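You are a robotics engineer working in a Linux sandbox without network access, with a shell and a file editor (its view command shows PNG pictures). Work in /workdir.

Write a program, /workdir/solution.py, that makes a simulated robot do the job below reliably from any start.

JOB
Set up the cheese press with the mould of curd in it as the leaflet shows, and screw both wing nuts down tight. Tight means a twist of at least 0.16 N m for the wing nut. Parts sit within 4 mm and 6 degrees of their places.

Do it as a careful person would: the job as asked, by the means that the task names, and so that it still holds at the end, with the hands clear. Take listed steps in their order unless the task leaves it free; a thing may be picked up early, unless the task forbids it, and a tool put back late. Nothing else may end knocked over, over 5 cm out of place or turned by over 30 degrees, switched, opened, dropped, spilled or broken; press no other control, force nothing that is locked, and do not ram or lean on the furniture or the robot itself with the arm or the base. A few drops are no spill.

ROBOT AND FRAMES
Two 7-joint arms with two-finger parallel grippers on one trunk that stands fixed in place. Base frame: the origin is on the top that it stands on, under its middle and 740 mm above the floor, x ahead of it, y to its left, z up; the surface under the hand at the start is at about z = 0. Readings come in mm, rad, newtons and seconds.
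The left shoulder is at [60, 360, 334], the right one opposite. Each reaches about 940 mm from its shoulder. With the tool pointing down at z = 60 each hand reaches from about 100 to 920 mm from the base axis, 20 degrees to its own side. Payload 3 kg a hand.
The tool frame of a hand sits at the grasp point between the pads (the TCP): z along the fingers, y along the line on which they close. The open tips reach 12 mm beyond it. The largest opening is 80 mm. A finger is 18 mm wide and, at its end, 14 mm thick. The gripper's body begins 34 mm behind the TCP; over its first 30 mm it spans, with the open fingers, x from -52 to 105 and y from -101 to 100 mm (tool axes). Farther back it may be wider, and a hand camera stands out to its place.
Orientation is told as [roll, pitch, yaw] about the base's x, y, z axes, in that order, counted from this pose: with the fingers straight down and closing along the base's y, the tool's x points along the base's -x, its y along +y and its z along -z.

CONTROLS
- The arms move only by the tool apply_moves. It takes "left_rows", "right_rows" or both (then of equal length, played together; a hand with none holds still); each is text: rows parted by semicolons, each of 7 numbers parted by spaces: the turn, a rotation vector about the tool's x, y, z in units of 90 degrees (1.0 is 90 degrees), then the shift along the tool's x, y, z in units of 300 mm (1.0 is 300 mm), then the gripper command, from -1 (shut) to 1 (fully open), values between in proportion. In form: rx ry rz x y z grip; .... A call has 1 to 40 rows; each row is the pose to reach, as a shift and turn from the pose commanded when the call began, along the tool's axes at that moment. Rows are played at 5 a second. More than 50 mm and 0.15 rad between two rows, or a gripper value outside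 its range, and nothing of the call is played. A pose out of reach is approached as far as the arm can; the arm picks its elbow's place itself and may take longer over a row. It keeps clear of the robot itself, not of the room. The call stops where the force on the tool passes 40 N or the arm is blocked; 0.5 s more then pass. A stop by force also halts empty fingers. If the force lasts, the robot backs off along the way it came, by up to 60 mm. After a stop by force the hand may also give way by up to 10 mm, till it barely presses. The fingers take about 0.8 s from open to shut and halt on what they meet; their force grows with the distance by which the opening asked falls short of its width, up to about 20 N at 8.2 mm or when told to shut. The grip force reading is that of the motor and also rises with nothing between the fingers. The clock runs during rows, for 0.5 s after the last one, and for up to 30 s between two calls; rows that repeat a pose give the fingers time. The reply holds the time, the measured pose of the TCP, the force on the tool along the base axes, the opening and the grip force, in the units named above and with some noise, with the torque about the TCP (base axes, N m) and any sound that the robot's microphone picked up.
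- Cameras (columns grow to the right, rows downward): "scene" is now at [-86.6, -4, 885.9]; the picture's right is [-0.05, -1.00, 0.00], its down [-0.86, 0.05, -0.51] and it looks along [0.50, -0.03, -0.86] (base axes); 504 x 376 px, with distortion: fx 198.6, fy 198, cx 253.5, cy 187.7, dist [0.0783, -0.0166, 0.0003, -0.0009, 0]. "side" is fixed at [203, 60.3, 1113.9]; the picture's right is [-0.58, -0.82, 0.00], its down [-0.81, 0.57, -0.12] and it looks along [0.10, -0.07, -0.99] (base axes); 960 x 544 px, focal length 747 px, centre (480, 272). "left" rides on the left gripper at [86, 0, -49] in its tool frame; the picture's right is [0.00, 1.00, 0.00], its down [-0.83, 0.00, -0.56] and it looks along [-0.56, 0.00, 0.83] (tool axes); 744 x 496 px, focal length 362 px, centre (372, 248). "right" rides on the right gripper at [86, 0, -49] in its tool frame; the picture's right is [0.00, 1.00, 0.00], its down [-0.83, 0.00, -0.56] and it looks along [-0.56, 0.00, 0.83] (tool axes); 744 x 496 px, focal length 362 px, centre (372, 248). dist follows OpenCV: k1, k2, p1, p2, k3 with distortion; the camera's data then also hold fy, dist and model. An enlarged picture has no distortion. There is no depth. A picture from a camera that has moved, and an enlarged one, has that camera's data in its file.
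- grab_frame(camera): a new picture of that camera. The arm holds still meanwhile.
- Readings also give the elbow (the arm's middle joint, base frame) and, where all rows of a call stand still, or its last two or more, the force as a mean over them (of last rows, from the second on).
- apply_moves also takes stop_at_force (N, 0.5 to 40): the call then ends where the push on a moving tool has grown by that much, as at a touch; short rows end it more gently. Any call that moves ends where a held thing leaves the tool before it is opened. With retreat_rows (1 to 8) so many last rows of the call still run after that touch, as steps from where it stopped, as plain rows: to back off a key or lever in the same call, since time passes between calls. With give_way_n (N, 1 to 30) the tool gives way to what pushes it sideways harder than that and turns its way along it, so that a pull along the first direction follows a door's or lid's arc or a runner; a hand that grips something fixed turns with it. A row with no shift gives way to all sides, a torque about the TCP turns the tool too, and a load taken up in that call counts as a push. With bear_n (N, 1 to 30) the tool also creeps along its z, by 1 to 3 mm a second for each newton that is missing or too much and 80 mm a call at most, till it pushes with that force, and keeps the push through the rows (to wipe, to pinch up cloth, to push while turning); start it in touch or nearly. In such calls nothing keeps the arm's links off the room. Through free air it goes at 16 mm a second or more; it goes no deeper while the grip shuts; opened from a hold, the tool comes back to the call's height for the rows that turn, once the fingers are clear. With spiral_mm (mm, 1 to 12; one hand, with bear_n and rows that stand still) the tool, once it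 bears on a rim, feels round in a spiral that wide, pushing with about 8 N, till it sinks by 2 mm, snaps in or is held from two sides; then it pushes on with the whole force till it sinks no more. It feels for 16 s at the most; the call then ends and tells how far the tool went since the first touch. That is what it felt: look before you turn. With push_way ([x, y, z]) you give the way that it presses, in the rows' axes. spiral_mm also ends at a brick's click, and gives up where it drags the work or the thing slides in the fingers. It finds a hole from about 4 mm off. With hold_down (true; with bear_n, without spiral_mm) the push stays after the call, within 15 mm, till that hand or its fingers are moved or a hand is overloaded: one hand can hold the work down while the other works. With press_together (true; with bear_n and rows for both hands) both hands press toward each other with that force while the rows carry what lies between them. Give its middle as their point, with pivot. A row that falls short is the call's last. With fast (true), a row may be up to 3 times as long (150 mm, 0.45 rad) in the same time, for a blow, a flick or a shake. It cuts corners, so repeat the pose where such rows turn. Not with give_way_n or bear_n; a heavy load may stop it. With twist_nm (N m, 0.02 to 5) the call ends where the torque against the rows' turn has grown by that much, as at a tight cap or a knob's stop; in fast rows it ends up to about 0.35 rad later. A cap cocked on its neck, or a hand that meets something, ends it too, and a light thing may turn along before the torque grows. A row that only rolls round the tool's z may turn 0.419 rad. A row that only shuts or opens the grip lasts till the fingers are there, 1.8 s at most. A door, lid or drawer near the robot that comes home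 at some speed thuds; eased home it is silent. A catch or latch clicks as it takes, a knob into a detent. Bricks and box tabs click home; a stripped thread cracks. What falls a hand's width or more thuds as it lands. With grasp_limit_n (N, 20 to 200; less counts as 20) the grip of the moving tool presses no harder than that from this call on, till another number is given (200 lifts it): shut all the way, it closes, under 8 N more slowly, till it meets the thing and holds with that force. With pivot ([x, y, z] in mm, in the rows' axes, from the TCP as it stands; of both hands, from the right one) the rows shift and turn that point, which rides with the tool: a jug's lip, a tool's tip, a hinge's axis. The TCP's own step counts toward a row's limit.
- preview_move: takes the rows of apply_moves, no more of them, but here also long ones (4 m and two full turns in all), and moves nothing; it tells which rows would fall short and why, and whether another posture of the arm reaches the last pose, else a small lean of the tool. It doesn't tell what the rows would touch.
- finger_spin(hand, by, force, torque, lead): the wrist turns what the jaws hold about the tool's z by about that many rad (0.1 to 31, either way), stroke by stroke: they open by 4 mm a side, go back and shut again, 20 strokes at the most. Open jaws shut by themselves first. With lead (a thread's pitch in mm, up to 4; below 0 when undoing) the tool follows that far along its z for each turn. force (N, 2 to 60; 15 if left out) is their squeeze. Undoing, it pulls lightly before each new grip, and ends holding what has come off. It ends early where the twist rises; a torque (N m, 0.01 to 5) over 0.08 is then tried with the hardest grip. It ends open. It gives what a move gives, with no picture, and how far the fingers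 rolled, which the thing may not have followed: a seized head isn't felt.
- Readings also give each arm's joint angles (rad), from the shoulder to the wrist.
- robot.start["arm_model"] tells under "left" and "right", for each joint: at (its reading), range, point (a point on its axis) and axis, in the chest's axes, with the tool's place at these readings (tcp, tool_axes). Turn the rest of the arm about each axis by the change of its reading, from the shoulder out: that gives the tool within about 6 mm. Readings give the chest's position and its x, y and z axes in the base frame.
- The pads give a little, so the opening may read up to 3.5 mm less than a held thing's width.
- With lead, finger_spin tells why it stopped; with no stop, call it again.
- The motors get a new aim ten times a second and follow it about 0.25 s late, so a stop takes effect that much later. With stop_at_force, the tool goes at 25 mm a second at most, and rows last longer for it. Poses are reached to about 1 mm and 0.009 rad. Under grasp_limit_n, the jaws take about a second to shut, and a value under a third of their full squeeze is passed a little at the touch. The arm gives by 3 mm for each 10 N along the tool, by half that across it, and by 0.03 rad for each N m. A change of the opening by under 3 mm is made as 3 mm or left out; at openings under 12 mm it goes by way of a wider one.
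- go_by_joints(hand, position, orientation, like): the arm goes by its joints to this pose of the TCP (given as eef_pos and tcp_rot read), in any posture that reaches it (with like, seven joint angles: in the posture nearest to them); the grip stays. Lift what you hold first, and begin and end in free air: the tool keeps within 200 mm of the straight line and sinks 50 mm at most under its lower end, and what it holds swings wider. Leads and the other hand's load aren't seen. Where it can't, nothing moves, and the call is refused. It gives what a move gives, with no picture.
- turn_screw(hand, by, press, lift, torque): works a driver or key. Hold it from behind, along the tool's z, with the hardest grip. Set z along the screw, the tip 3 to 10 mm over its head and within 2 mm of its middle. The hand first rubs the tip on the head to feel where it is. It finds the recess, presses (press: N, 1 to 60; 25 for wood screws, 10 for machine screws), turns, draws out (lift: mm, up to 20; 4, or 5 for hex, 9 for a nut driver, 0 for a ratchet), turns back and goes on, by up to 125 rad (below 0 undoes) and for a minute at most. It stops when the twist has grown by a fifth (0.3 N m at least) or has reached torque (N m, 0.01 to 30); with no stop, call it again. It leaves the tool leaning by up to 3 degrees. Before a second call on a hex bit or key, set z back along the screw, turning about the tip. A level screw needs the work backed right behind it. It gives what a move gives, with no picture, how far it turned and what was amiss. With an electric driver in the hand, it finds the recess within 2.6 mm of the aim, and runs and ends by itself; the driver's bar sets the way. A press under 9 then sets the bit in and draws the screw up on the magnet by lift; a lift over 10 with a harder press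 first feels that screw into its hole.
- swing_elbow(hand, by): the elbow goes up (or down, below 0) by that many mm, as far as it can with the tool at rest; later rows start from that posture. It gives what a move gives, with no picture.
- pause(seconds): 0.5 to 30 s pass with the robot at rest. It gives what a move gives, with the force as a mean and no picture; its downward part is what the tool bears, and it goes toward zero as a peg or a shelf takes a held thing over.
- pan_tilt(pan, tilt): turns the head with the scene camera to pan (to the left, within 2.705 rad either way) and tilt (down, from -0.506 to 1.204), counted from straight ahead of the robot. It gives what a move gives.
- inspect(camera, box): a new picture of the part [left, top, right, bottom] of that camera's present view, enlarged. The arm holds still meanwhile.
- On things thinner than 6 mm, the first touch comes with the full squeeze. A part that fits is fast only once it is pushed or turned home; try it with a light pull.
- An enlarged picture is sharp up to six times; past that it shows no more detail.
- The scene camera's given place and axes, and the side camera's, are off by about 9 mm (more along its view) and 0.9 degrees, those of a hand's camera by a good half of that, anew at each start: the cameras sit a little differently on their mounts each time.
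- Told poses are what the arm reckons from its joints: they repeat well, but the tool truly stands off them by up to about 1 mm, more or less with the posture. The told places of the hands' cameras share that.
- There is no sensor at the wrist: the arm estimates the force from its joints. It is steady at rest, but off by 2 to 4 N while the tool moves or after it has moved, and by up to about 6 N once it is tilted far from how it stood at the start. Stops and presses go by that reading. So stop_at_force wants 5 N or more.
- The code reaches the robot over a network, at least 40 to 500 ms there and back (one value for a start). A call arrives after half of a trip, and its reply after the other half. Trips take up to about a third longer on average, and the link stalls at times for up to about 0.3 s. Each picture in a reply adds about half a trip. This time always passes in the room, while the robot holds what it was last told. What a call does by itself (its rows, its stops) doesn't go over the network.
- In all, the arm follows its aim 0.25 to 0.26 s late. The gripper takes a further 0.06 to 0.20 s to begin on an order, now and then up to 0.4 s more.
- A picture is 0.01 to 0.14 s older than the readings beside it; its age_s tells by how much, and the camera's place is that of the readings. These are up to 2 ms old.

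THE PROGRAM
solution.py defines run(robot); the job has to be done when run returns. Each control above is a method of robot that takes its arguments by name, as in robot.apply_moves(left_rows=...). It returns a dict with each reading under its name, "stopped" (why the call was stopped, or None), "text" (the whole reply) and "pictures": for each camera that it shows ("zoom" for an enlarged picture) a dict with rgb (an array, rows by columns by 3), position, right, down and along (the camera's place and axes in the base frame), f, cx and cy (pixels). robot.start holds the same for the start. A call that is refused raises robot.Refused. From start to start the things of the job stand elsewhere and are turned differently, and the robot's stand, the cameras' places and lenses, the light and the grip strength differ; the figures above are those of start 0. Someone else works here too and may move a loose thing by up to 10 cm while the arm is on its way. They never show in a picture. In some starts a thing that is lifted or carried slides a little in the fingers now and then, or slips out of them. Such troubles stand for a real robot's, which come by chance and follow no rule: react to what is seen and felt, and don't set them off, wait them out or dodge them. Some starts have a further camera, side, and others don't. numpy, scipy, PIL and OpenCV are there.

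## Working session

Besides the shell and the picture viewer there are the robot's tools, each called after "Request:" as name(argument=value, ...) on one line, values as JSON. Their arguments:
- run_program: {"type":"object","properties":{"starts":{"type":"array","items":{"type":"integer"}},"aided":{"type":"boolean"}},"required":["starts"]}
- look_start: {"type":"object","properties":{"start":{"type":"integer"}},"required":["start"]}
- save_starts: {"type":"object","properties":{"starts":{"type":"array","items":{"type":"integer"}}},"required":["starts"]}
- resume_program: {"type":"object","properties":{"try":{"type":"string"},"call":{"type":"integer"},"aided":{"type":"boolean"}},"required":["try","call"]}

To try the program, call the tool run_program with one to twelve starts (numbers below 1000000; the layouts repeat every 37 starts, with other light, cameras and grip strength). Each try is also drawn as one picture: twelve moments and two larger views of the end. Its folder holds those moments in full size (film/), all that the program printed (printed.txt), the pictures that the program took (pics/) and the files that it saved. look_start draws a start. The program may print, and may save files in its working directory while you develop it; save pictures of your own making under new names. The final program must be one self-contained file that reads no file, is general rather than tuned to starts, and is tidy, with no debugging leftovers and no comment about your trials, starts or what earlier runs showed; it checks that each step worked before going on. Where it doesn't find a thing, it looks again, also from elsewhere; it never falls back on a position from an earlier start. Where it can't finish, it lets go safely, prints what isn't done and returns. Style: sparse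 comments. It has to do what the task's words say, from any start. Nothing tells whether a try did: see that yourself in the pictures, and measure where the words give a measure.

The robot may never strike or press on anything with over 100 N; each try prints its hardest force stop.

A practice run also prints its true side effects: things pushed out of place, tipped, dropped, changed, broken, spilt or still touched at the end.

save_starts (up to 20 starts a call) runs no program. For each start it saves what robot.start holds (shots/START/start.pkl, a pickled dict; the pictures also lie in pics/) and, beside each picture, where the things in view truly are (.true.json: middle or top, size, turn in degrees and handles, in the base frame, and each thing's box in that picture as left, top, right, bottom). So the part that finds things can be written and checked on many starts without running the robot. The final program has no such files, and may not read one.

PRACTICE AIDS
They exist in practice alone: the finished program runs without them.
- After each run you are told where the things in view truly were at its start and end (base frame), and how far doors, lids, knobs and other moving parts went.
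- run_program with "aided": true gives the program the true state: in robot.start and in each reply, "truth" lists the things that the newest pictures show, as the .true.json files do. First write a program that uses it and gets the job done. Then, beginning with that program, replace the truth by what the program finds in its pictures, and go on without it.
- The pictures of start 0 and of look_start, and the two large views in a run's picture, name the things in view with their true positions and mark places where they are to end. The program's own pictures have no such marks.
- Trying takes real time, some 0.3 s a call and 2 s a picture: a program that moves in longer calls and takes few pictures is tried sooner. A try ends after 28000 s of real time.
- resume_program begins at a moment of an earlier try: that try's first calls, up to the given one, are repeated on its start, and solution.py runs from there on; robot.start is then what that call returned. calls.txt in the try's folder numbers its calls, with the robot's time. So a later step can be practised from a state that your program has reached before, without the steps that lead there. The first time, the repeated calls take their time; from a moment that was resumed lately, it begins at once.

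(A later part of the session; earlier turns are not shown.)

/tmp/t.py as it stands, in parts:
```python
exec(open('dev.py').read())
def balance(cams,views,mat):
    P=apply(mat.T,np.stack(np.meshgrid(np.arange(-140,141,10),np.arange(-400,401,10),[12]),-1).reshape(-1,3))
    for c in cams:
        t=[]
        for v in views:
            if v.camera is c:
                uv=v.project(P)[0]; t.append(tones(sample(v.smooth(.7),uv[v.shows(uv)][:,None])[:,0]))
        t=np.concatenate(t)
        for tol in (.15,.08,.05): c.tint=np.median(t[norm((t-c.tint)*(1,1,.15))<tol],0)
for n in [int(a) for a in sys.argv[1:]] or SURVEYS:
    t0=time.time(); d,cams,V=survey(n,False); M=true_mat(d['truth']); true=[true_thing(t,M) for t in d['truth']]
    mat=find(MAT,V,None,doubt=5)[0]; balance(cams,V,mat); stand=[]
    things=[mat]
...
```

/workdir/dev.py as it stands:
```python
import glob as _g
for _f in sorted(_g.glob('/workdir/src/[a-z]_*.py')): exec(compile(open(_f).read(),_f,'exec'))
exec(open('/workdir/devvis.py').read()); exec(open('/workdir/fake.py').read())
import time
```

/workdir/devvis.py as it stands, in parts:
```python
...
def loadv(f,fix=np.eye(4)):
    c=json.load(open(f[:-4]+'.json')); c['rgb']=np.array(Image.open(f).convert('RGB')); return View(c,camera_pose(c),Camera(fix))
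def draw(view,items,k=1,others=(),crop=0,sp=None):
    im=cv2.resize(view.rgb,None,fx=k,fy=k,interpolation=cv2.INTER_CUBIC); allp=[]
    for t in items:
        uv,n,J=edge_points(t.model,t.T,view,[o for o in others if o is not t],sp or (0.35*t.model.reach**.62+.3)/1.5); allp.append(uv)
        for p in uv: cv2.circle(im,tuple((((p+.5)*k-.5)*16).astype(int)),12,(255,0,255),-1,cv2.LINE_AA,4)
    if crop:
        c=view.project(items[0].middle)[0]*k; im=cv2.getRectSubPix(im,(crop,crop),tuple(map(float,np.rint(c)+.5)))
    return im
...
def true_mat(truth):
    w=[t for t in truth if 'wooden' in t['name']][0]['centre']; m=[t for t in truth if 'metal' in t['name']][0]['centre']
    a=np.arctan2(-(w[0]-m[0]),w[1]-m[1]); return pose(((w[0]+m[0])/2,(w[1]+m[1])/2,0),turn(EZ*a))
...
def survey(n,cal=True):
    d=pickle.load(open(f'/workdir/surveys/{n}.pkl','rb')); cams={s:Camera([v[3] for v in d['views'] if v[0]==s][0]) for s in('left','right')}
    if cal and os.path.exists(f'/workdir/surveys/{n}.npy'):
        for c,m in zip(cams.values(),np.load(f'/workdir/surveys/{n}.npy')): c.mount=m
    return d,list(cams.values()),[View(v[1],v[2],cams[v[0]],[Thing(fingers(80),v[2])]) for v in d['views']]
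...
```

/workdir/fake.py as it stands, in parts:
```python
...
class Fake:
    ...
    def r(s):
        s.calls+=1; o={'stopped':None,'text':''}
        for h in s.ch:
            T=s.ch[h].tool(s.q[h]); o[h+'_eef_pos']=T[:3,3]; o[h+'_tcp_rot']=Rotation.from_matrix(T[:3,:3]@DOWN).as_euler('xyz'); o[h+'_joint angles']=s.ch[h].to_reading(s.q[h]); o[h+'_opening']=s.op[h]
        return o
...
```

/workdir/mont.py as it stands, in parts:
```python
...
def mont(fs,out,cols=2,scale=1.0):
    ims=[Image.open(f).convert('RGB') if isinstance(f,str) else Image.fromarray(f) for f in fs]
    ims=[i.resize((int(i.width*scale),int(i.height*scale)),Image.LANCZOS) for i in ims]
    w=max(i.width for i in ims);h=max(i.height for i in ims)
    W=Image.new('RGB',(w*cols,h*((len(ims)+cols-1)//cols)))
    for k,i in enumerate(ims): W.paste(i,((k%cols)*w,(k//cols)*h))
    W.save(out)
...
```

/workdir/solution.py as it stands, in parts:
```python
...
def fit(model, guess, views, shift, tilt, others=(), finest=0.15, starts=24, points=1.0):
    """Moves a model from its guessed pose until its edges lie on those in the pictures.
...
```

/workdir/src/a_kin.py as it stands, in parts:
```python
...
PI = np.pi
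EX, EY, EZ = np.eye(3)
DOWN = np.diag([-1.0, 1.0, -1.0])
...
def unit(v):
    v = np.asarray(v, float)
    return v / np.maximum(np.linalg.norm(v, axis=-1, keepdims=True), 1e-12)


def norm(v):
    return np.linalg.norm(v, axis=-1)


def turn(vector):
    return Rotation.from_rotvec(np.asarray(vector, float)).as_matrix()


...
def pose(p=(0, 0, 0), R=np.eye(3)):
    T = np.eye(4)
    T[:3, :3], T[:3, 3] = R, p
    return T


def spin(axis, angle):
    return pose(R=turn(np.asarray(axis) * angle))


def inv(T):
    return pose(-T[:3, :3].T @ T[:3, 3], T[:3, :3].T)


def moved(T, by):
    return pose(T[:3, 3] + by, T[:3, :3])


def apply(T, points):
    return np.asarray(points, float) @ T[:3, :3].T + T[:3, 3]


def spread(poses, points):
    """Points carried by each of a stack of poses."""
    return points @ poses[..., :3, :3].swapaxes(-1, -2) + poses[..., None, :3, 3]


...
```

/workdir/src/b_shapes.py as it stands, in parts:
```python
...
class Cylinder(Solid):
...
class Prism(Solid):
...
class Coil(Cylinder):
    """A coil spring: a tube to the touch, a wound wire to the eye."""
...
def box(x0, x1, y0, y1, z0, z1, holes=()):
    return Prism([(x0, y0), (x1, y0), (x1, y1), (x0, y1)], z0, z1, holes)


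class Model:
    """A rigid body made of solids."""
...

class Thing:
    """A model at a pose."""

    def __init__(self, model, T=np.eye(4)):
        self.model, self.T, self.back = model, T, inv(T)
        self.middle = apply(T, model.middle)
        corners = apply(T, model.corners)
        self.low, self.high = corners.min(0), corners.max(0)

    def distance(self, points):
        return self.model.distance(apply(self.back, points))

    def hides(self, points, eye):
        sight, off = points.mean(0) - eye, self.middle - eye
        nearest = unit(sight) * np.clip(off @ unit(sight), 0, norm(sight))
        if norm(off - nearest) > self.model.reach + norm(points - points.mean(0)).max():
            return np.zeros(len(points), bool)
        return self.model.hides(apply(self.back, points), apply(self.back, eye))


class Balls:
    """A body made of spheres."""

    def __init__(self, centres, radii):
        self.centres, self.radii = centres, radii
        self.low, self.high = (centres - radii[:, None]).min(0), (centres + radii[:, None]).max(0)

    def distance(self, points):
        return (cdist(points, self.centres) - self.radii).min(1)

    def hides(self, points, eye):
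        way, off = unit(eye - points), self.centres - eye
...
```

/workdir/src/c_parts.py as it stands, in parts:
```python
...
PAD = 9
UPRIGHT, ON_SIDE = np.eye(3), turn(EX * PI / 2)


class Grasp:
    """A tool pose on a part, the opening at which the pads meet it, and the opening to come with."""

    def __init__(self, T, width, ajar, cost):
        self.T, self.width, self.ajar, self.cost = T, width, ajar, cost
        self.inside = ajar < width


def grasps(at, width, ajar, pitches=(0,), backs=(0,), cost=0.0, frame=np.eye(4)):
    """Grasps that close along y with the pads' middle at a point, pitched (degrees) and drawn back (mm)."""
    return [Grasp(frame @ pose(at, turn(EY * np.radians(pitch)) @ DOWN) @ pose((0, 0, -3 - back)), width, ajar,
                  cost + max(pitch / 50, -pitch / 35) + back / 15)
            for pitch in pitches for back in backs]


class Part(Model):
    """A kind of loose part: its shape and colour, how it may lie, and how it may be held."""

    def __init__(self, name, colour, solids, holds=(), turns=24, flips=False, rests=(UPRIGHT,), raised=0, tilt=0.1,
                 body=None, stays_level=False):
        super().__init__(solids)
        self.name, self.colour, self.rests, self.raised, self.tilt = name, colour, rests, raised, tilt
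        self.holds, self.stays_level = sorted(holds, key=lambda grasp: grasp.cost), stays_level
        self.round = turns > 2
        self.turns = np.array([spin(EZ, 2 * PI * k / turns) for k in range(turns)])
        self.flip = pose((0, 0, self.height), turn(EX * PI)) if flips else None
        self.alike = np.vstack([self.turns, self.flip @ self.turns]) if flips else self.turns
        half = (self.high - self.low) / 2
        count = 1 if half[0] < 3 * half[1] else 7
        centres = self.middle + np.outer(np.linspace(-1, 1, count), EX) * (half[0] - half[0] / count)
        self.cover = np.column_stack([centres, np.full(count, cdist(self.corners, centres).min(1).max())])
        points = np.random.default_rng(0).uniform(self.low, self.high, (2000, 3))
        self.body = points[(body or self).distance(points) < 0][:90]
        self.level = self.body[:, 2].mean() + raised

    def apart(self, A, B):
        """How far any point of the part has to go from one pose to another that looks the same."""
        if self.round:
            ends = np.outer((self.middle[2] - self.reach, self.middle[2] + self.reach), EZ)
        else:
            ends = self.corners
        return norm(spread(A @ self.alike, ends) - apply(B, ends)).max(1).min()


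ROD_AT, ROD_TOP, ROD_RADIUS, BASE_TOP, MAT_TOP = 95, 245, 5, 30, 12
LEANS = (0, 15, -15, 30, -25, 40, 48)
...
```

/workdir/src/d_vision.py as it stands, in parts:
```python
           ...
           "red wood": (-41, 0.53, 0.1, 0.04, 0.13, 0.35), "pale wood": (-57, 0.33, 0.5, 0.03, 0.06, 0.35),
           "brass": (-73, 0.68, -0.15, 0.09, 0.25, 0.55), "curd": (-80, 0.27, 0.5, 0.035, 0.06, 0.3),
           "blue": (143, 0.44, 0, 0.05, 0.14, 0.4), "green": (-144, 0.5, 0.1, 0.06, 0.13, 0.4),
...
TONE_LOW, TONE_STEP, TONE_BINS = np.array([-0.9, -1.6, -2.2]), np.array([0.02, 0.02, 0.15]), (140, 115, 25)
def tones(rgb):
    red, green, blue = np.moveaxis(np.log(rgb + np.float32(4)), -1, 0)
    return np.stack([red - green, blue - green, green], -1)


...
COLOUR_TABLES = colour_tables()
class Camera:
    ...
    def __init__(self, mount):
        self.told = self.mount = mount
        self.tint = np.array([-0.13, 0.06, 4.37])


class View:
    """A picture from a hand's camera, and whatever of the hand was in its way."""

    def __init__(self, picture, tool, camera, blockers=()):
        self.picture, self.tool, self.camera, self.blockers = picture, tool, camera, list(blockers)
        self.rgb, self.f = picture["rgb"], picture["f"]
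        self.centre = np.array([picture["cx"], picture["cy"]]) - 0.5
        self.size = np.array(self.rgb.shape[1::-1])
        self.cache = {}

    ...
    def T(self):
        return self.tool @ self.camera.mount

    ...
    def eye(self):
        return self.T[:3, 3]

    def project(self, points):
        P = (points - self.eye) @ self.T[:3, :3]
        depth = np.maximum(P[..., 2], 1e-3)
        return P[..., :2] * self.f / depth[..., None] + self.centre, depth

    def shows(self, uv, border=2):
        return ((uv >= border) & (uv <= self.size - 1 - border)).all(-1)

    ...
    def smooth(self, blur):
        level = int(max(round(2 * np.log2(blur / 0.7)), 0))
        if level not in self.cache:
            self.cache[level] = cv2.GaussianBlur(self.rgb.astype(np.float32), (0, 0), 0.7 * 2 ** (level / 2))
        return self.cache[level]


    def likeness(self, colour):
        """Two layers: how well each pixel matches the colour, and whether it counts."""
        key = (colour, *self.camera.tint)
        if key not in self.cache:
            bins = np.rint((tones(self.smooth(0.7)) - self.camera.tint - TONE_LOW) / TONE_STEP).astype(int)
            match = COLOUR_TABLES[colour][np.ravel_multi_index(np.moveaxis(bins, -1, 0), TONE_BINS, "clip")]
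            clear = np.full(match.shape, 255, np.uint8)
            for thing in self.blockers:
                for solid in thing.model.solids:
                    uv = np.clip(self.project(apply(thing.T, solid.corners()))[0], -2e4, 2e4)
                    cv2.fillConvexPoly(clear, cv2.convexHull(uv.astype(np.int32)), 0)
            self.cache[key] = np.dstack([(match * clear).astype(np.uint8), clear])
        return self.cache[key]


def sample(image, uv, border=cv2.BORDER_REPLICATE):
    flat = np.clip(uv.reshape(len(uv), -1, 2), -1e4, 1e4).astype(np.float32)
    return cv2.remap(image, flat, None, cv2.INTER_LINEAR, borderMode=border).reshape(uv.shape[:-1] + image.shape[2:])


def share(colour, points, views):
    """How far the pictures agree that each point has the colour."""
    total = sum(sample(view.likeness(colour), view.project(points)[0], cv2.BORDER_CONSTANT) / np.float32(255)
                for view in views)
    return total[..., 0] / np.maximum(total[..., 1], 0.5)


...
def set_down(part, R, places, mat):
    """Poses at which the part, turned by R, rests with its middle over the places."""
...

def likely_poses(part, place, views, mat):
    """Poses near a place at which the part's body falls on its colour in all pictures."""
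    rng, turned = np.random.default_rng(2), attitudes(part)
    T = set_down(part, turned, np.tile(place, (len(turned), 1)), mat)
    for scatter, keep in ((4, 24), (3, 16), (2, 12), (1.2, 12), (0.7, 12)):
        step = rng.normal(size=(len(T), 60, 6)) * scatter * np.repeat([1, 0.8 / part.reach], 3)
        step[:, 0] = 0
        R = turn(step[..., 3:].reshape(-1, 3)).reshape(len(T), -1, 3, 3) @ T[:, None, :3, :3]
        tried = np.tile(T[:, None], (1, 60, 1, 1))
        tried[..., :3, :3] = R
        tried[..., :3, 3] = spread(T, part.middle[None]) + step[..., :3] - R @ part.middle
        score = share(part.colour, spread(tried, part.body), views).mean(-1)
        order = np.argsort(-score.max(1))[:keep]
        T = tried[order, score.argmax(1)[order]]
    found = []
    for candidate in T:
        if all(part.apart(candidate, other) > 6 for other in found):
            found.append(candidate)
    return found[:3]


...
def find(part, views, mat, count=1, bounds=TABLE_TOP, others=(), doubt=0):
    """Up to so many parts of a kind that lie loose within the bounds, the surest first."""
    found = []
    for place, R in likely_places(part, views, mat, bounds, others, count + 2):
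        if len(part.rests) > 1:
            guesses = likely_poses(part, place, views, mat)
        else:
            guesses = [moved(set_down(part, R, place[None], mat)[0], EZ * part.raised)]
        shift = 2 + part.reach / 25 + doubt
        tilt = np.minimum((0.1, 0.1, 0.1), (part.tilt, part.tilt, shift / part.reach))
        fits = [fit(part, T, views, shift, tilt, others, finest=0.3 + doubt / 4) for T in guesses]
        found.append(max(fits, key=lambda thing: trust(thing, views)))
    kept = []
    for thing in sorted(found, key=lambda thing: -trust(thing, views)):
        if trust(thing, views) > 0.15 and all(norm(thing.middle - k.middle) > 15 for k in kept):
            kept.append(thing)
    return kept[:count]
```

```bash
cd /workdir; python3 - <<'EOF'
s=open('src/d_vision.py').read()
s=s.replace('''        self.tint = np.array([-0.13, 0.06, 4.37])
''','''        self.tint = np.array([-0.13, 0.06, 4.37])

    def balance(self, views, mat):
        points, seen = apply(mat.T, np.mgrid[-140:141:10, -400:401:10, MAT_TOP:MAT_TOP + 1].reshape(3, -1).T), []
        for view in views:
            uv = view.project(points)[0]
            if view.camera is self:
                seen += list(tones(sample(view.smooth(0.7), uv[None])[0, view.shows(uv)]))
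        for tolerance in (0.15, 0.08, 0.05):
            alike = [tone for tone in seen if norm((tone - self.tint) * (1, 1, 0.15)) < tolerance]
            self.tint = np.median(alike + [self.tint], 0)
''')
open('src/d_vision.py','w').write(s)
s=open('/tmp/t.py').read()
s=s[:s.index('def balance')]+s[s.index('for n in [int'):]
s=s.replace("balance(cams,V,mat); stand=[]","mat=Thing(MAT,moved(mat.T,-EZ*mat.T[2,3])); [c.balance(V,mat) for c in cams]")
open('/tmp/t.py','w').write(s)
EOF
python3 /tmp/t.py
```

```text
37 mat [-0.2  1.1  0. ] [array([-0.2, -0.2, -0.7]), array([-0.3, -0.4, -0.1])] 2.9
 | fram 0.48/0.9 | moul 0.65/0.8 | whey 0.65/1.4 | drai 0.55/1.4 | foll 0.69/0.8 | wood 0.76/0.9 (0.35) | meta 0.48/1.0 (0.27) | push 0.67/1.3 | wash 0.52/1.3 0.51/1.4 0.49/1.1 0.47/1.1 | spri 0.37/0.8 0.28/0.6 | wing 0.52/1.4 0.47/1.3 (0.17) 8.8
38 mat [ 1.1  1.2 -0. ] [array([-0.2, -1.3, -0.3]), array([ 1. , -1.1, -0.5])] 2.9
 | fram 0.44/1.4 | moul 0.65/1.9 | whey 0.67/1.6 | drai 0.52/1.4 | foll 0.67/1.7 | wood 0.72/1.3 (0.35) | meta 0.51/1.7 (0.26) | push 0.70/1.8 | wash 0.59/2.1 0.56/2.1 0.55/2.1 0.51/2.1 | spri 0.33/1.2 0.22/1.6 | wing 0.42/1.2 0.38/1.1 (0.28) 9.7
39 mat [-0.2  0.4  0. ] [array([ 0.1, -0.6, -0.4]), array([ 0.2, -0.5, -0.9])] 2.9
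 | fram 0.46/0.2 | moul 0.64/0.7 | whey 0.66/0.5 | drai 0.53/0.7 | foll 0.64/1.0 | wood 0.73/0.4 (0.34) | meta 0.48/0.6 (0.27) | push 0.70/0.6 | wash 0.55/0.4 0.52/0.2 0.46/0.3 0.46/0.3 | spri 0.35/0.6 0.32/3.0!! | wing 0.37/1.0 0.33/1.0 (0.15) 9.4
41 mat [ 0.3 -1.4  0.1] [array([-0.2, -0.7, -0.4]), array([ 0.7, -1.2, -0.5])] 2.8
 | fram 0.48/1.2 | moul 0.62/1.6 | whey 0.67/0.7 | drai 0.57/0.8 | foll 0.68/1.9 | wood 0.77/1.0 (0.35) | meta 0.49/1.4 (0.25) | push 0.56/1.1 | wash 0.56/2.3 0.56/1.8 0.50/2.2 0.48/2.1 | spri 0.38/1.0 0.31/1.2 | wing 0.53/0.5 0.43/1.0 8.3
43 mat [ 0.1 -0.8 -0. ] [array([-0.1, -0.8, -0.3]), array([-0.8, -1.4, -0.1])] 2.6
 | fram 0.54/1.1 | moul 0.48/1.8 | whey 0.60/0.5 | drai 0.50/0.9 | foll 0.69/1.2 | wood 0.74/0.9 (0.33) | meta 0.49/0.9 (0.27) | push 0.45/0.9 | wash 0.53/1.5 0.53/1.6 0.53/1.6 0.51/1.6 | spri 0.28/3.3!! 0.27/2.5 | wing 0.40/1.3 0.39/1.2 9.6
47 mat [-0.9 -1.9 -0. ] [array([ 0.5, -0.2, -0. ]), array([-0.3,  1.1, -0.7])] 3.1
 | fram 0.51/1.4 | moul 0.16/15.9!! | whey 0.54/1.0 | drai 0.57/1.7 (0.18) | foll 0.69/2.0 | wood 0.72/1.6 (0.33) | meta 0.55/1.7 (0.26) | push 0.71/2.0 | wash 0.57/2.0 0.56/1.9 0.55/2.3 0.54/2.0 (0.16) | spri 0.41/1.3 0.31/1.8 | wing 0.44/2.5 0.43/3.0 9.7
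49 mat [-0.8  0.2  0. ] [array([-0.1,  1. , -0.9]), array([-0.9,  0.2, -0.8])] 3.0
 | fram 0.47/0.7 | moul 0.61/0.9 | whey 0.68/0.9 | drai 0.57/0.9 | foll 0.65/1.1 | wood 0.73/0.8 (0.35) | meta 0.39/0.9 (0.24) | push 0.68/1.2 (0.15) | wash 0.51/0.8 0.49/0.8 0.48/1.0 0.45/0.8 | spri 0.36/1.0 0.28/0.6 | wing 0.45/0.5 0.43/0.4 8.9
50 mat [0.1 0.2 0. ] [array([-0.2,  0.1, -0.6]), array([-0.1,  0.5, -0.8])] 3.0
 | fram 0.50/0.7 | moul 0.62/1.0 | whey 0.54/1.0 | drai 0.55/0.5 | foll 0.64/1.6 | wood 0.78/0.5 (0.38) | meta 0.53/0.9 (0.23) | push 0.48/1.1 | wash 0.55/0.7 0.54/1.1 0.54/0.8 0.49/1.1 | spri 0.42/0.8 0.36/0.6 | wing 0.51/0.1 0.39/0.5 9.4
63 mat [-0.7 -1.1  0. ] [array([-0. ,  0.1, -0.5]), array([ 0.5, -0. , -0.8])] 3.0
 | fram 0.45/1.2 | moul 0.62/1.6 | whey 0.67/1.2 | drai 0.59/1.5 | foll 0.60/1.6 | wood 0.70/1.0 (0.34) | meta 0.40/1.0 (0.26) | push 0.73/0.9 | wash 0.48/1.1 0.43/1.8 0.41/1.2 0.41/2.4 | spri 0.34/2.5 0.25/1.1 | wing 0.44/1.4 0.41/1.5 9.5
71 mat [-0.3  0.2 -0. ] [array([ 0.2,  0.2, -0.5]), array([-0.2,  0.3, -0.8])] 3.1
 | fram 0.45/0.6 | moul 0.53/0.4 | whey 0.71/0.6 | drai 0.57/0.4 | foll 0.61/0.5 | wood 0.70/0.6 (0.34) | meta 0.43/0.9 (0.23) | push 0.51/0.7 | wash 0.44/0.6 0.41/1.1 0.41/0.9 0.41/0.6 | spri 0.30/0.3 0.27/1.7 | wing 0.36/0.3 0.33/0.8 9.2
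```

```bash
cd /workdir; cat > /tmp/c.py <<'EOF'
exec(open('dev.py').read())
P='runs/006_start0/pics/%03d_zoom.png'; V=[loadv(P%i) for i in (9,20)]
o=[]
for v,off in zip(V,((0,0,8),(-3,-2,8))):
  res=[]
  for turns in (5.5,6,6.5,7):
    for hand in (1,-1):
        c=Coil(8,1.5,32,turns); c.line[:,1]*=hand; c.core=Balls(c.line,c.core.radii); m=Model([c])
        f=max((fit(m,pose(np.add((336,449,12),off),turn(EZ*a)),[v],3,(.01,.01,.3)) for a in np.arange(8)*PI/4),key=lambda f:f.support); res.append((round(f.support,2),turns,hand,f))
  res.sort(key=lambda r:-r[0]); print([r[:3] for r in res],res[0][3].T[:3,3]); o.append(draw(v,[res[0][3]]))
mont(o,'v/a.png',2,1.1)
EOF
python3 /tmp/c.py
```

```text
[(np.float64(0.54), 5.5, 1), (np.float64(0.54), 6, -1), (np.float64(0.53), 5.5, -1), (np.float64(0.53), 6, 1), (np.float64(0.52), 6.5, -1), (np.float64(0.51), 6.5, 1), (np.float64(0.51), 7, 1), (np.float64(0.48), 7, -1)] [335.517 447.989  25.693]
[(np.float64(0.52), 6, 1), (np.float64(0.39), 5.5, 1), (np.float64(0.31), 7, 1), (np.float64(0.3), 5.5, -1), (np.float64(0.29), 6.5, 1), (np.float64(0.27), 7, -1), (np.float64(0.26), 6, -1), (np.float64(0.25), 6.5, -1)] [343.758 444.676  23.098]
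```

View /workdir/v/a.png

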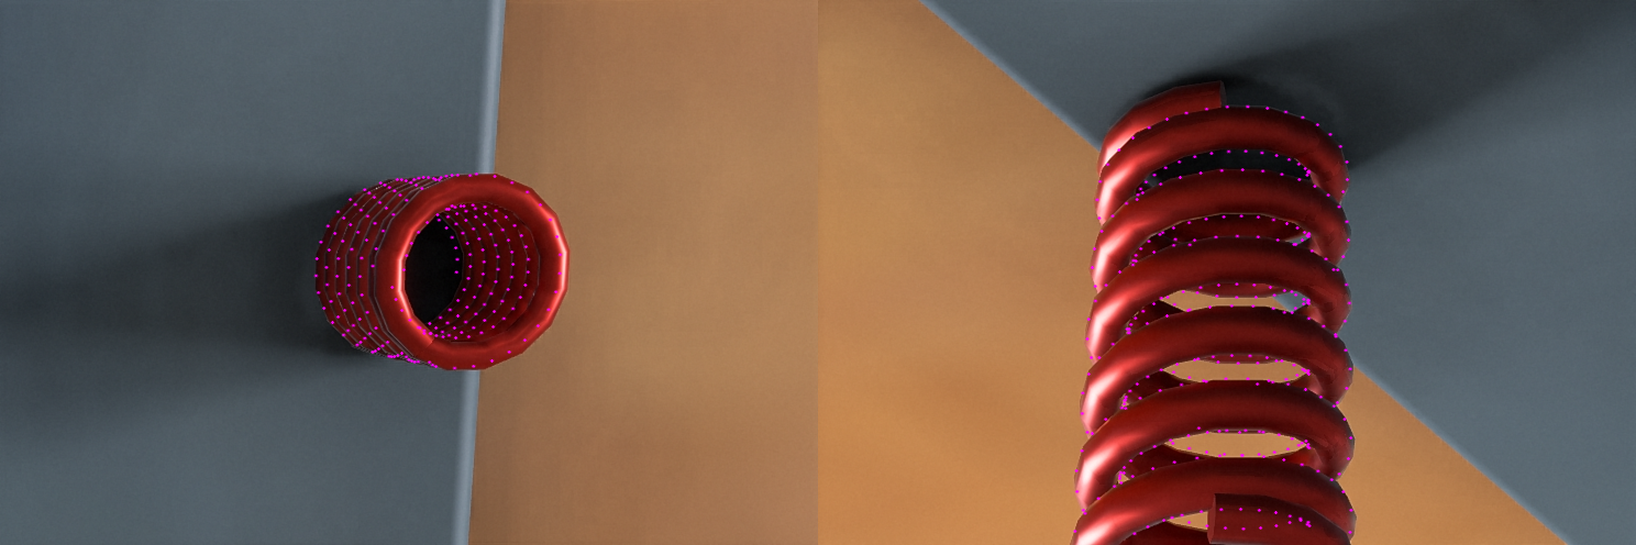

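```bash
cd /workdir
cat > /tmp/c.py <<'EOF'
exec(open('dev.py').read())
import warnings; warnings.simplefilter('ignore'); out=[]
for n in (38,63):
    d,c,V=survey(n); M=true_mat(d['truth'])
    P=apply(M,np.stack(np.meshgrid(np.arange(200,-160,-.6),np.arange(520,-420,-.6),[19],indexing='ij'),-1)[:,:,0]); st=[]
    for v in V:
        uv,_=v.project(P); ok=v.shows(uv)&(sample(v.likeness('mat'),uv)[...,1]>250); c=sample(v.smooth(.7),uv); c[~ok]=np.nan; st.append(c)
    im=np.nan_to_num(np.nanmedian(st,0)).astype(np.uint8)
    for x in range(-150,201,50): cv2.putText(im,str(x),(0,int((200-x)/.6)),0,.4,(255,255,0)); im[min(int((200-x)/.6),599),::6]=255,255,0
    for y in range(-400,501,50): cv2.putText(im,str(y),(int((520-y)/.6),595),0,.4,(255,255,0)); im[::6,int((520-y)/.6)]=255,255,0
    out.append(im)
mont(out,'v/a.png',1,1)
EOF
python3 /tmp/c.py
```

```text
(no output)
```

View /workdir/v/a.png

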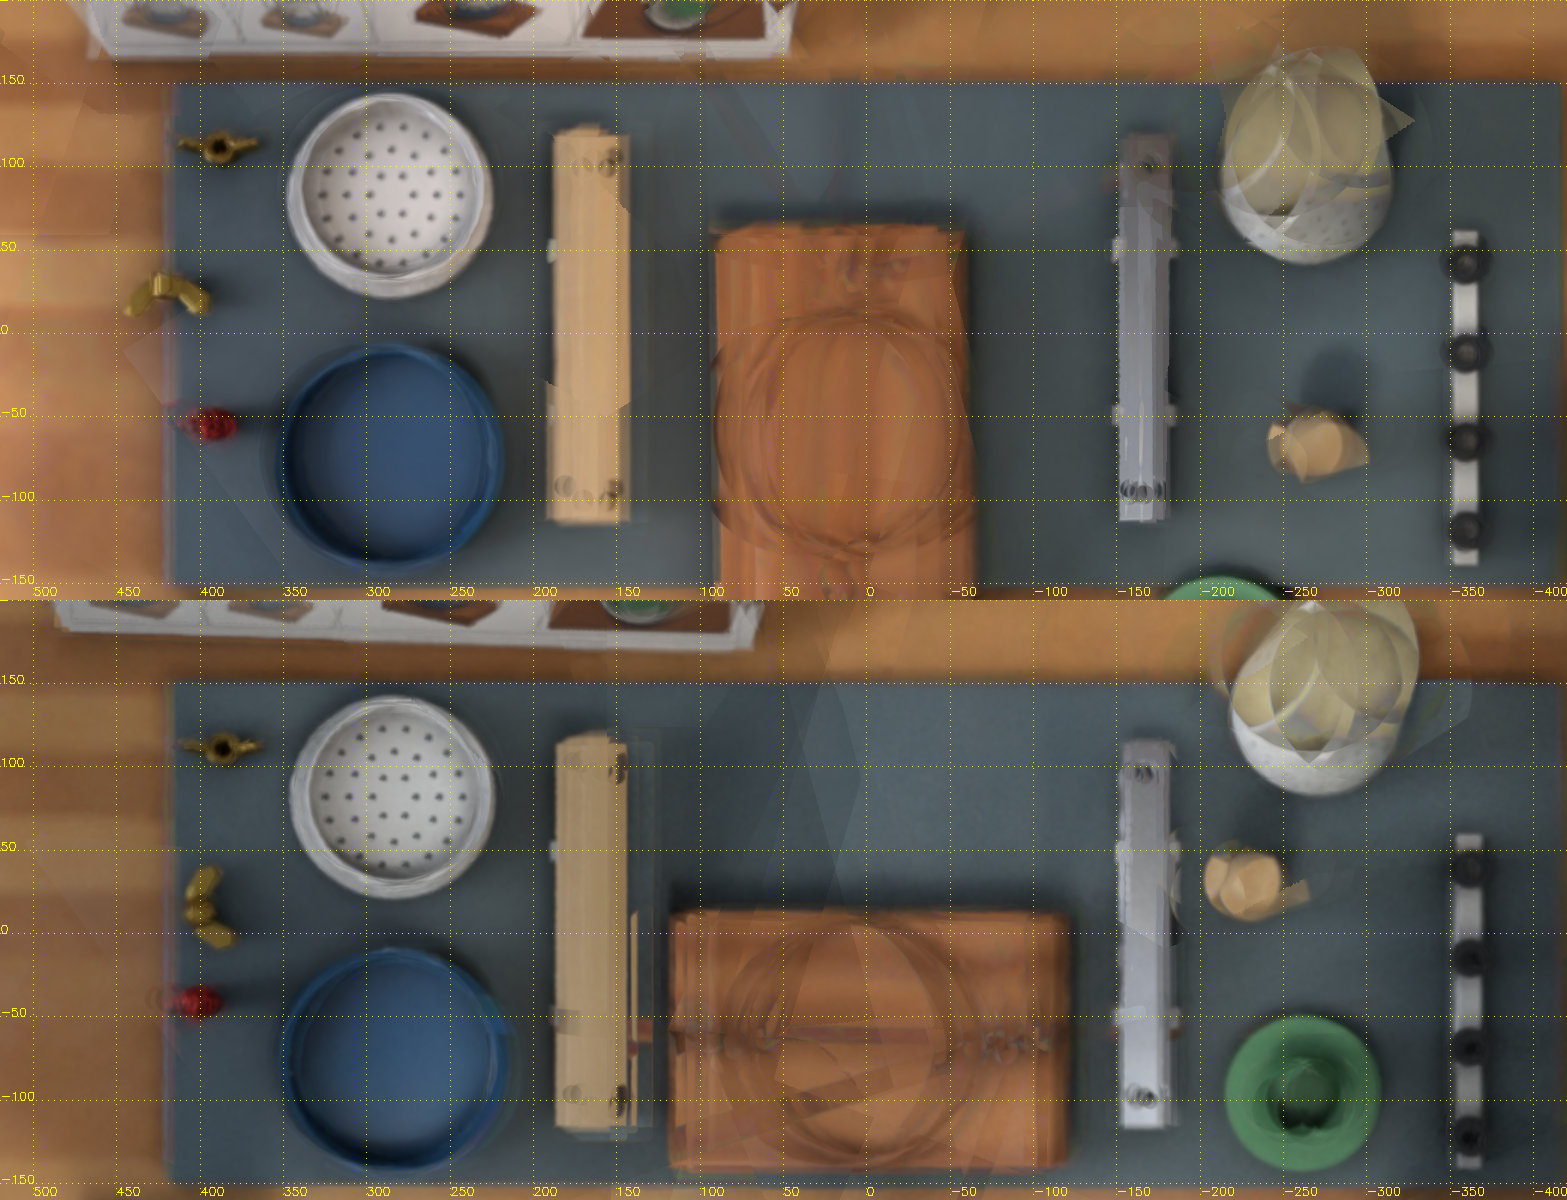

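```bash
cd /workdir; python3 - <<'EOF'
s=open('src/b_shapes.py').read()
s=s.replace('''class Thing:
    """A model at a pose."""

    def __init__(self, model, T=np.eye(4)):
        self.model, self.T, self.back = model, T, inv(T)
        self.middle = apply(T, model.middle)
        corners = apply(T, model.corners)
        self.low, self.high = corners.min(0), corners.max(0)

    def distance(self, points):
        return self.model.distance(apply(self.back, points))

    def hides(self, points, eye):
        sight, off = points.mean(0) - eye, self.middle - eye
        nearest = unit(sight) * np.clip(off @ unit(sight), 0, norm(sight))
        if norm(off - nearest) > self.model.reach + norm(points - points.mean(0)).max():
            return np.zeros(len(points), bool)
        return self.model.hides(apply(self.back, points), apply(self.back, eye))
''','''class Thing:
    """A model at a pose. It can serve as a solid of a larger model."""

    def __init__(self, model, T=np.eye(4)):
        self.model, self.T, self.back = model, T, inv(T)
        self.middle = apply(T, model.middle)
        self.low, self.high = self.corners().min(0), self.corners().max(0)

    def corners(self):
        return apply(self.T, self.model.corners)

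    def distance(self, points):
        return self.model.distance(apply(self.back, points))

    def pierced(self, points, eye):
        sight, off = points.mean(0) - eye, self.middle - eye
        nearest = unit(sight) * np.clip(off @ unit(sight), 0, norm(sight))
        if norm(off - nearest) > self.model.reach + norm(points - points.mean(0)).max():
            return np.zeros(len(points))
        return self.model.hides(apply(self.back, points), apply(self.back, eye)) * 1.0

    def hides(self, points, eye):
        return self.pierced(points, eye) > 0

    def edges(self, eye, spacing):
        P, D = self.model.edges(apply(self.back, eye), spacing)
        return apply(self.T, P), D @ self.T[:3, :3].T

    def carried(self, T):
        return Thing(self.model, T @ self.T)
''')
open('src/b_shapes.py','w').write(s)

s=open('src/c_parts.py').read()
a=s.index('PAD = 9'); b=s.index('class Part(')
s=s[:a]+'''UPRIGHT, ON_SIDE = np.eye(3), turn(EX * PI / 2)


class Grasp:
    """A tool pose on a part, the opening at which the pads meet it, and the opening to come and go with."""

    def __init__(self, T, width, ajar, cost, final):
        self.T, self.width, self.ajar, self.cost, self.final = T, width, ajar, cost, final
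        self.inside = ajar < width


def grasps(at, width, ajar, pitches=(0,), backs=(0,), cost=0.0, frame=np.eye(4), final=True):
    """Grasps that close along y with the pads' middle at a point, pitched (degrees) and drawn back (mm).

    A final grasp is one with which the part may be put into the press.
    """
    return [Grasp(frame @ pose(at, turn(EY * np.radians(pitch)) @ DOWN) @ pose((0, 0, -3 - back)), width, ajar,
                  cost + min(max(pitch / 50, -pitch / 35), 1.5) + back / 15, final)
            for pitch in pitches for back in backs]


'''+s[b:]
a=s.index('LEANS = ')
s=s[:a]+'''LEANS = (0, 15, -15, 30, -25, 42)
ALL_ROUND = tuple(range(-176, 181, 8))


def bar(half_width, z0, z1, bore):
    return [box(-113, 113, -half_width, half_width, z0, z1, [(x, 0, bore) for x in (-ROD_AT, ROD_AT)])]


MAT = Part("mat", "mat", [box(-154.5, 154.5, -419.6, 419.6, 1.4, 10.6)], turns=2, tilt=1e-4)
FRAME = Part("frame", "red wood", [box(-120, 120, -75, 75, 1, 28.7), Cylinder(71.5, 28.7, 35.3, 67)]
             + [Cylinder(4.9, 28.7, ROD_TOP - 0.8, at=(x, 0)) for x in (-ROD_AT, ROD_AT)], turns=2, tilt=0.02)
DISH = Part("whey dish", "blue", [Cylinder(65.9, 0.8, 23.2, 62.1), Cylinder(62.2, 0.8, 5.7)],
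            [g for y in (-64, 64) for g in grasps((0, y, 18.5), 4, 20, LEANS, (0, 4))], stays_level=True)
DRAIN = Part("drain plate", "white", [Cylinder(60.5, 0.5, 7.7), Cylinder(54.5, 7.7, 21.5, 50.9)],
             grasps((0, 0, 19), 73.6, 58), stays_level=True)
MOULD = Part("mould", "curd", [Cylinder(50.1, 0.4, 84.6, 46.7), Cylinder(46.8, 0.4, 63)],
             grasps((0, 0, 77), 65.8, 48), body=Cylinder(38, 58, 68), stays_level=True)
FOLLOWER = Part("follower", "green", [Cylinder(46, 0.6, 9.7), Cylinder(24.4, 9.7, 27.4, 20.8)],
                grasps((0, 0, 21), 48.4, 61, LEANS, (0, 4)))
PUSHER = Part("pusher", "pale wood", [Cylinder(20, 0.9, 54.1)],
              grasps((0, 0, 42), 39.8, 56, LEANS + (-45, -60, 62, 75, 90)), flips=True, rests=(UPRIGHT, ON_SIDE))
WOODEN_BAR = Part("wooden bar", "pale wood", bar(20, 0.3, 17.7, 5.7),
                  [g for x in (-10, 10) for g in grasps((x, 0, 10), 40, 58, (24, 32, 40), cost=x / 50)],
                  turns=2, flips=True, raised=7, tilt=0.05)
METAL_BAR = Part("metal bar", "steel", bar(14.1, 0.4, 7.6, 5.9),
                 grasps((20, 0, 5), 28, 46, (0, -10)) + grasps((-10, 0, 5), 28, 46, (24, 40), cost=0.5),
                 turns=2, flips=True, raised=7, tilt=0.05)
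WASHER = Part("washer", "black", [Cylinder(11.9, 0.5, 6.5, 5.5)], grasps((0, 0, 3.5), 24, 38, LEANS, (3, 7.5)),
              flips=True, raised=6, tilt=0.05)
SPRING = Part("spring", "red", [Coil(8, 1.5, 32, 6)],
              grasps((0, 0, 24), 19, 34, LEANS + (-45, -60, 62, 75, 90), (0, 3)), flips=True, rests=(UPRIGHT, ON_SIDE))
WING = [(9, 2.7), (13.5, 2.7), (24.8, 11.8), (24.8, 21.6), (18.6, 23.8), (9, 12)]
NUT = Part("wing nut", "brass", [Cylinder(9.5, 0.5, 11.5, 5.3)]
           + [Prism(WING, -2.15, 2.15, frame=spin(EZ, angle) @ spin(EX, PI / 2)) for angle in (0, PI)],
           grasps((0, 0, 17), 49.5, 64, frame=spin(EZ, PI / 2))
           + grasps((0, 0, 17), 49.5, 64, ALL_ROUND, (1, 5), frame=spin(EZ, PI / 2), final=False)
           + [g for side in (PI / 2, -PI / 2) for g in grasps(
               (0, 0, 0), 12, 26, range(-30, 31, 10), (1, 4), 1, pose((0, 0, 6)) @ spin(EX, side), False)],
           turns=2, rests=(UPRIGHT, turn(EX * PI), turn(EX * 2.4), *[turn(EY * a) @ ON_SIDE for a in (0, 0.37, -0.37)]))

# The leaflet's order: each part, its place along the frame, and how far above its foot the next one sits.
STEPS = [(DISH, 0, 6), (DRAIN, 0, 8), (MOULD, 0, 63), (FOLLOWER, 0, 10), (PUSHER, 0, 55), (WOODEN_BAR, 0, 18),
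         (WASHER, ROD_AT, 7), (WASHER, -ROD_AT, 7), (SPRING, ROD_AT, 32), (SPRING, -ROD_AT, 32), (METAL_BAR, 0, 8),
         (WASHER, ROD_AT, 7), (WASHER, -ROD_AT, 7), (NUT, ROD_AT, 0), (NUT, -ROD_AT, 0)]
'''
open('src/c_parts.py','w').write(s)

s=open('src/d_vision.py').read()
s=s.replace('''        else:
            guesses = [moved(set_down(part, R, place[None], mat)[0], EZ * part.raised)]
''','''        else:
            guesses = resting_poses(part, R, place, mat)
''')
s=s.replace('''def likely_poses(''','''def resting_poses(part, R, place, mat):
    """The level pose at a place and, over the mat's edge, the lowest leaning one."""
    level = moved(set_down(part, R, place[None], mat)[0], EZ * part.raised)
    if part.tilt < 0.1:
        return [level]
    leans = [mat.T[:3, axis] * angle for axis in (0, 1) for angle in np.linspace(-0.3, 0.3, 21)]
    leaning = set_down(part, turn(leans) @ R, np.tile(place, (len(leans), 1)), mat)
    lowest = leaning[np.argmin(spread(leaning, part.middle[None])[:, 0, 2] - 12 * norm(np.array(leans)))]
    return [level, lowest] if lowest[2, 2] < 0.999 else [level]


def likely_poses(''')
open('src/d_vision.py','w').write(s)
EOF
python3 /tmp/t.py 47 43 63 38
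```

```text
47 mat [-0.9 -1.9  0. ] [array([ 0.4, -0.5, -0. ]), array([-0.3,  1.1, -0.8])] 3.6
 | fram 0.51/1.4 | moul 0.15/16.6!! | whey 0.54/1.1 | drai 0.57/1.6 (0.18) | foll 0.69/2.0 | wood 0.73/1.5 (0.33) | meta 0.55/1.6 (0.25) | push 0.72/1.8 | wash 0.57/2.0 0.56/1.9 0.55/2.2 0.54/2.0 (0.16) | spri 0.41/0.3 0.31/1.9 | wing 0.45/2.2 0.43/2.9 (0.16) 11.2
43 mat [ 0.1 -0.8 -0. ] [array([-0.1, -0.8, -0.3]), array([-0.8, -1.4, -0.1])] 3.0
 | fram 0.54/1.1 | moul 0.48/1.8 | whey 0.60/0.6 | drai 0.50/0.9 | foll 0.69/1.2 | wood 0.74/0.9 (0.33) | meta 0.49/0.9 (0.27) | push 0.45/0.9 | wash 0.53/1.5 0.53/1.6 0.53/1.6 0.51/1.6 | spri 0.28/3.3!! 0.27/2.5 | wing 0.40/1.3 0.39/1.2 11.2
63 mat [-0.7 -1.1  0. ] [array([-0. ,  0.1, -0.5]), array([ 0.5, -0. , -0.8])] 3.3
 | fram 0.45/1.2 | moul 0.62/1.6 | whey 0.67/1.2 | drai 0.59/1.5 | foll 0.60/1.6 | wood 0.70/1.0 (0.34) | meta 0.40/1.0 (0.26) | push 0.73/0.9 | wash 0.48/1.1 0.43/1.8 0.41/1.2 0.41/2.4 | spri 0.34/2.5 0.25/1.1 | wing 0.44/1.4 0.41/1.5 10.5
38 mat [ 1.1  1.2 -0. ] [array([-0.2, -1.3, -0.3]), array([ 1. , -1.1, -0.5])] 3.5
 | fram 0.44/1.4 | moul 0.65/1.9 | whey 0.67/1.6 | drai 0.52/1.4 | foll 0.67/1.7 | wood 0.72/1.3 (0.35) | meta 0.51/1.7 (0.26) | push 0.70/1.8 | wash 0.60/2.1 0.56/2.1 0.55/2.1 0.51/2.1 | spri 0.33/1.2 0.22/1.8 | wing 0.42/1.2 0.38/1.1 (0.28) 10.7
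```

```bash
cd /workdir; python3 - <<'EOF'
s=open('src/d_vision.py').read()
s=s.replace('''"curd": (-80''','''"curd": (-80''')
s=s.replace('''            match = COLOUR_TABLES[colour][np.ravel_multi_index(np.moveaxis(bins, -1, 0), TONE_BINS, "clip")]
''','''            table = sum(COLOUR_TABLES[name] for name in colour.split(" or "))
            match = table[np.ravel_multi_index(np.moveaxis(bins, -1, 0), TONE_BINS, "clip")]
''')
open('src/d_vision.py','w').write(s)
s=open('src/c_parts.py').read()
s=s.replace('Part("mould", "curd",','Part("mould", "curd or white",').replace(" body=Cylinder(38, 58, 68),","").replace("body=None, ","").replace("(body or self)","self")
open('src/c_parts.py','w').write(s)
EOF
python3 /tmp/t.py | cut -c1-100 | grep -v mat
```

```text
 | fram 0.48/0.9 | moul 0.63/0.8 (0.16) | whey 0.65/1.4 | drai 0.55/1.4 | foll 0.69/0.8 | wood 0.76/
 | fram 0.44/1.4 | moul 0.63/1.9 | whey 0.67/1.6 | drai 0.52/1.4 | foll 0.67/1.7 | wood 0.72/1.3 (0.
 | fram 0.46/0.2 | moul 0.62/0.8 | whey 0.66/0.5 | drai 0.53/0.7 | foll 0.65/1.0 | wood 0.73/0.5 (0.
 | fram 0.48/1.2 | moul 0.60/1.6 (0.17) | whey 0.67/0.7 | drai 0.57/0.8 | foll 0.68/1.9 | wood 0.77/
 | fram 0.54/1.1 | moul 0.58/1.3 (0.15) | whey 0.60/0.6 | drai 0.50/0.9 | foll 0.69/1.2 | wood 0.74/
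 | fram 0.51/1.4 | moul 0.33/4.1!! | whey 0.54/1.1 | drai 0.57/1.6 | foll 0.69/2.0 | wood 0.73/1.5 (
 | fram 0.47/0.7 | moul 0.62/0.9 (0.17) | whey 0.68/0.9 | drai 0.57/0.9 | foll 0.65/1.1 | wood 0.73/
 | fram 0.50/0.7 | moul 0.62/1.0 (0.16) | whey 0.54/1.0 | drai 0.55/0.5 | foll 0.64/1.5 | wood 0.78/
 | fram 0.45/1.2 | moul 0.60/1.6 (0.17) | whey 0.67/1.2 | drai 0.59/1.5 | foll 0.60/1.6 | wood 0.70/
 | fram 0.45/0.6 | moul 0.53/0.4 | whey 0.71/0.6 | drai 0.57/0.4 | foll 0.61/0.5 | wood 0.70/0.6 (0.
```

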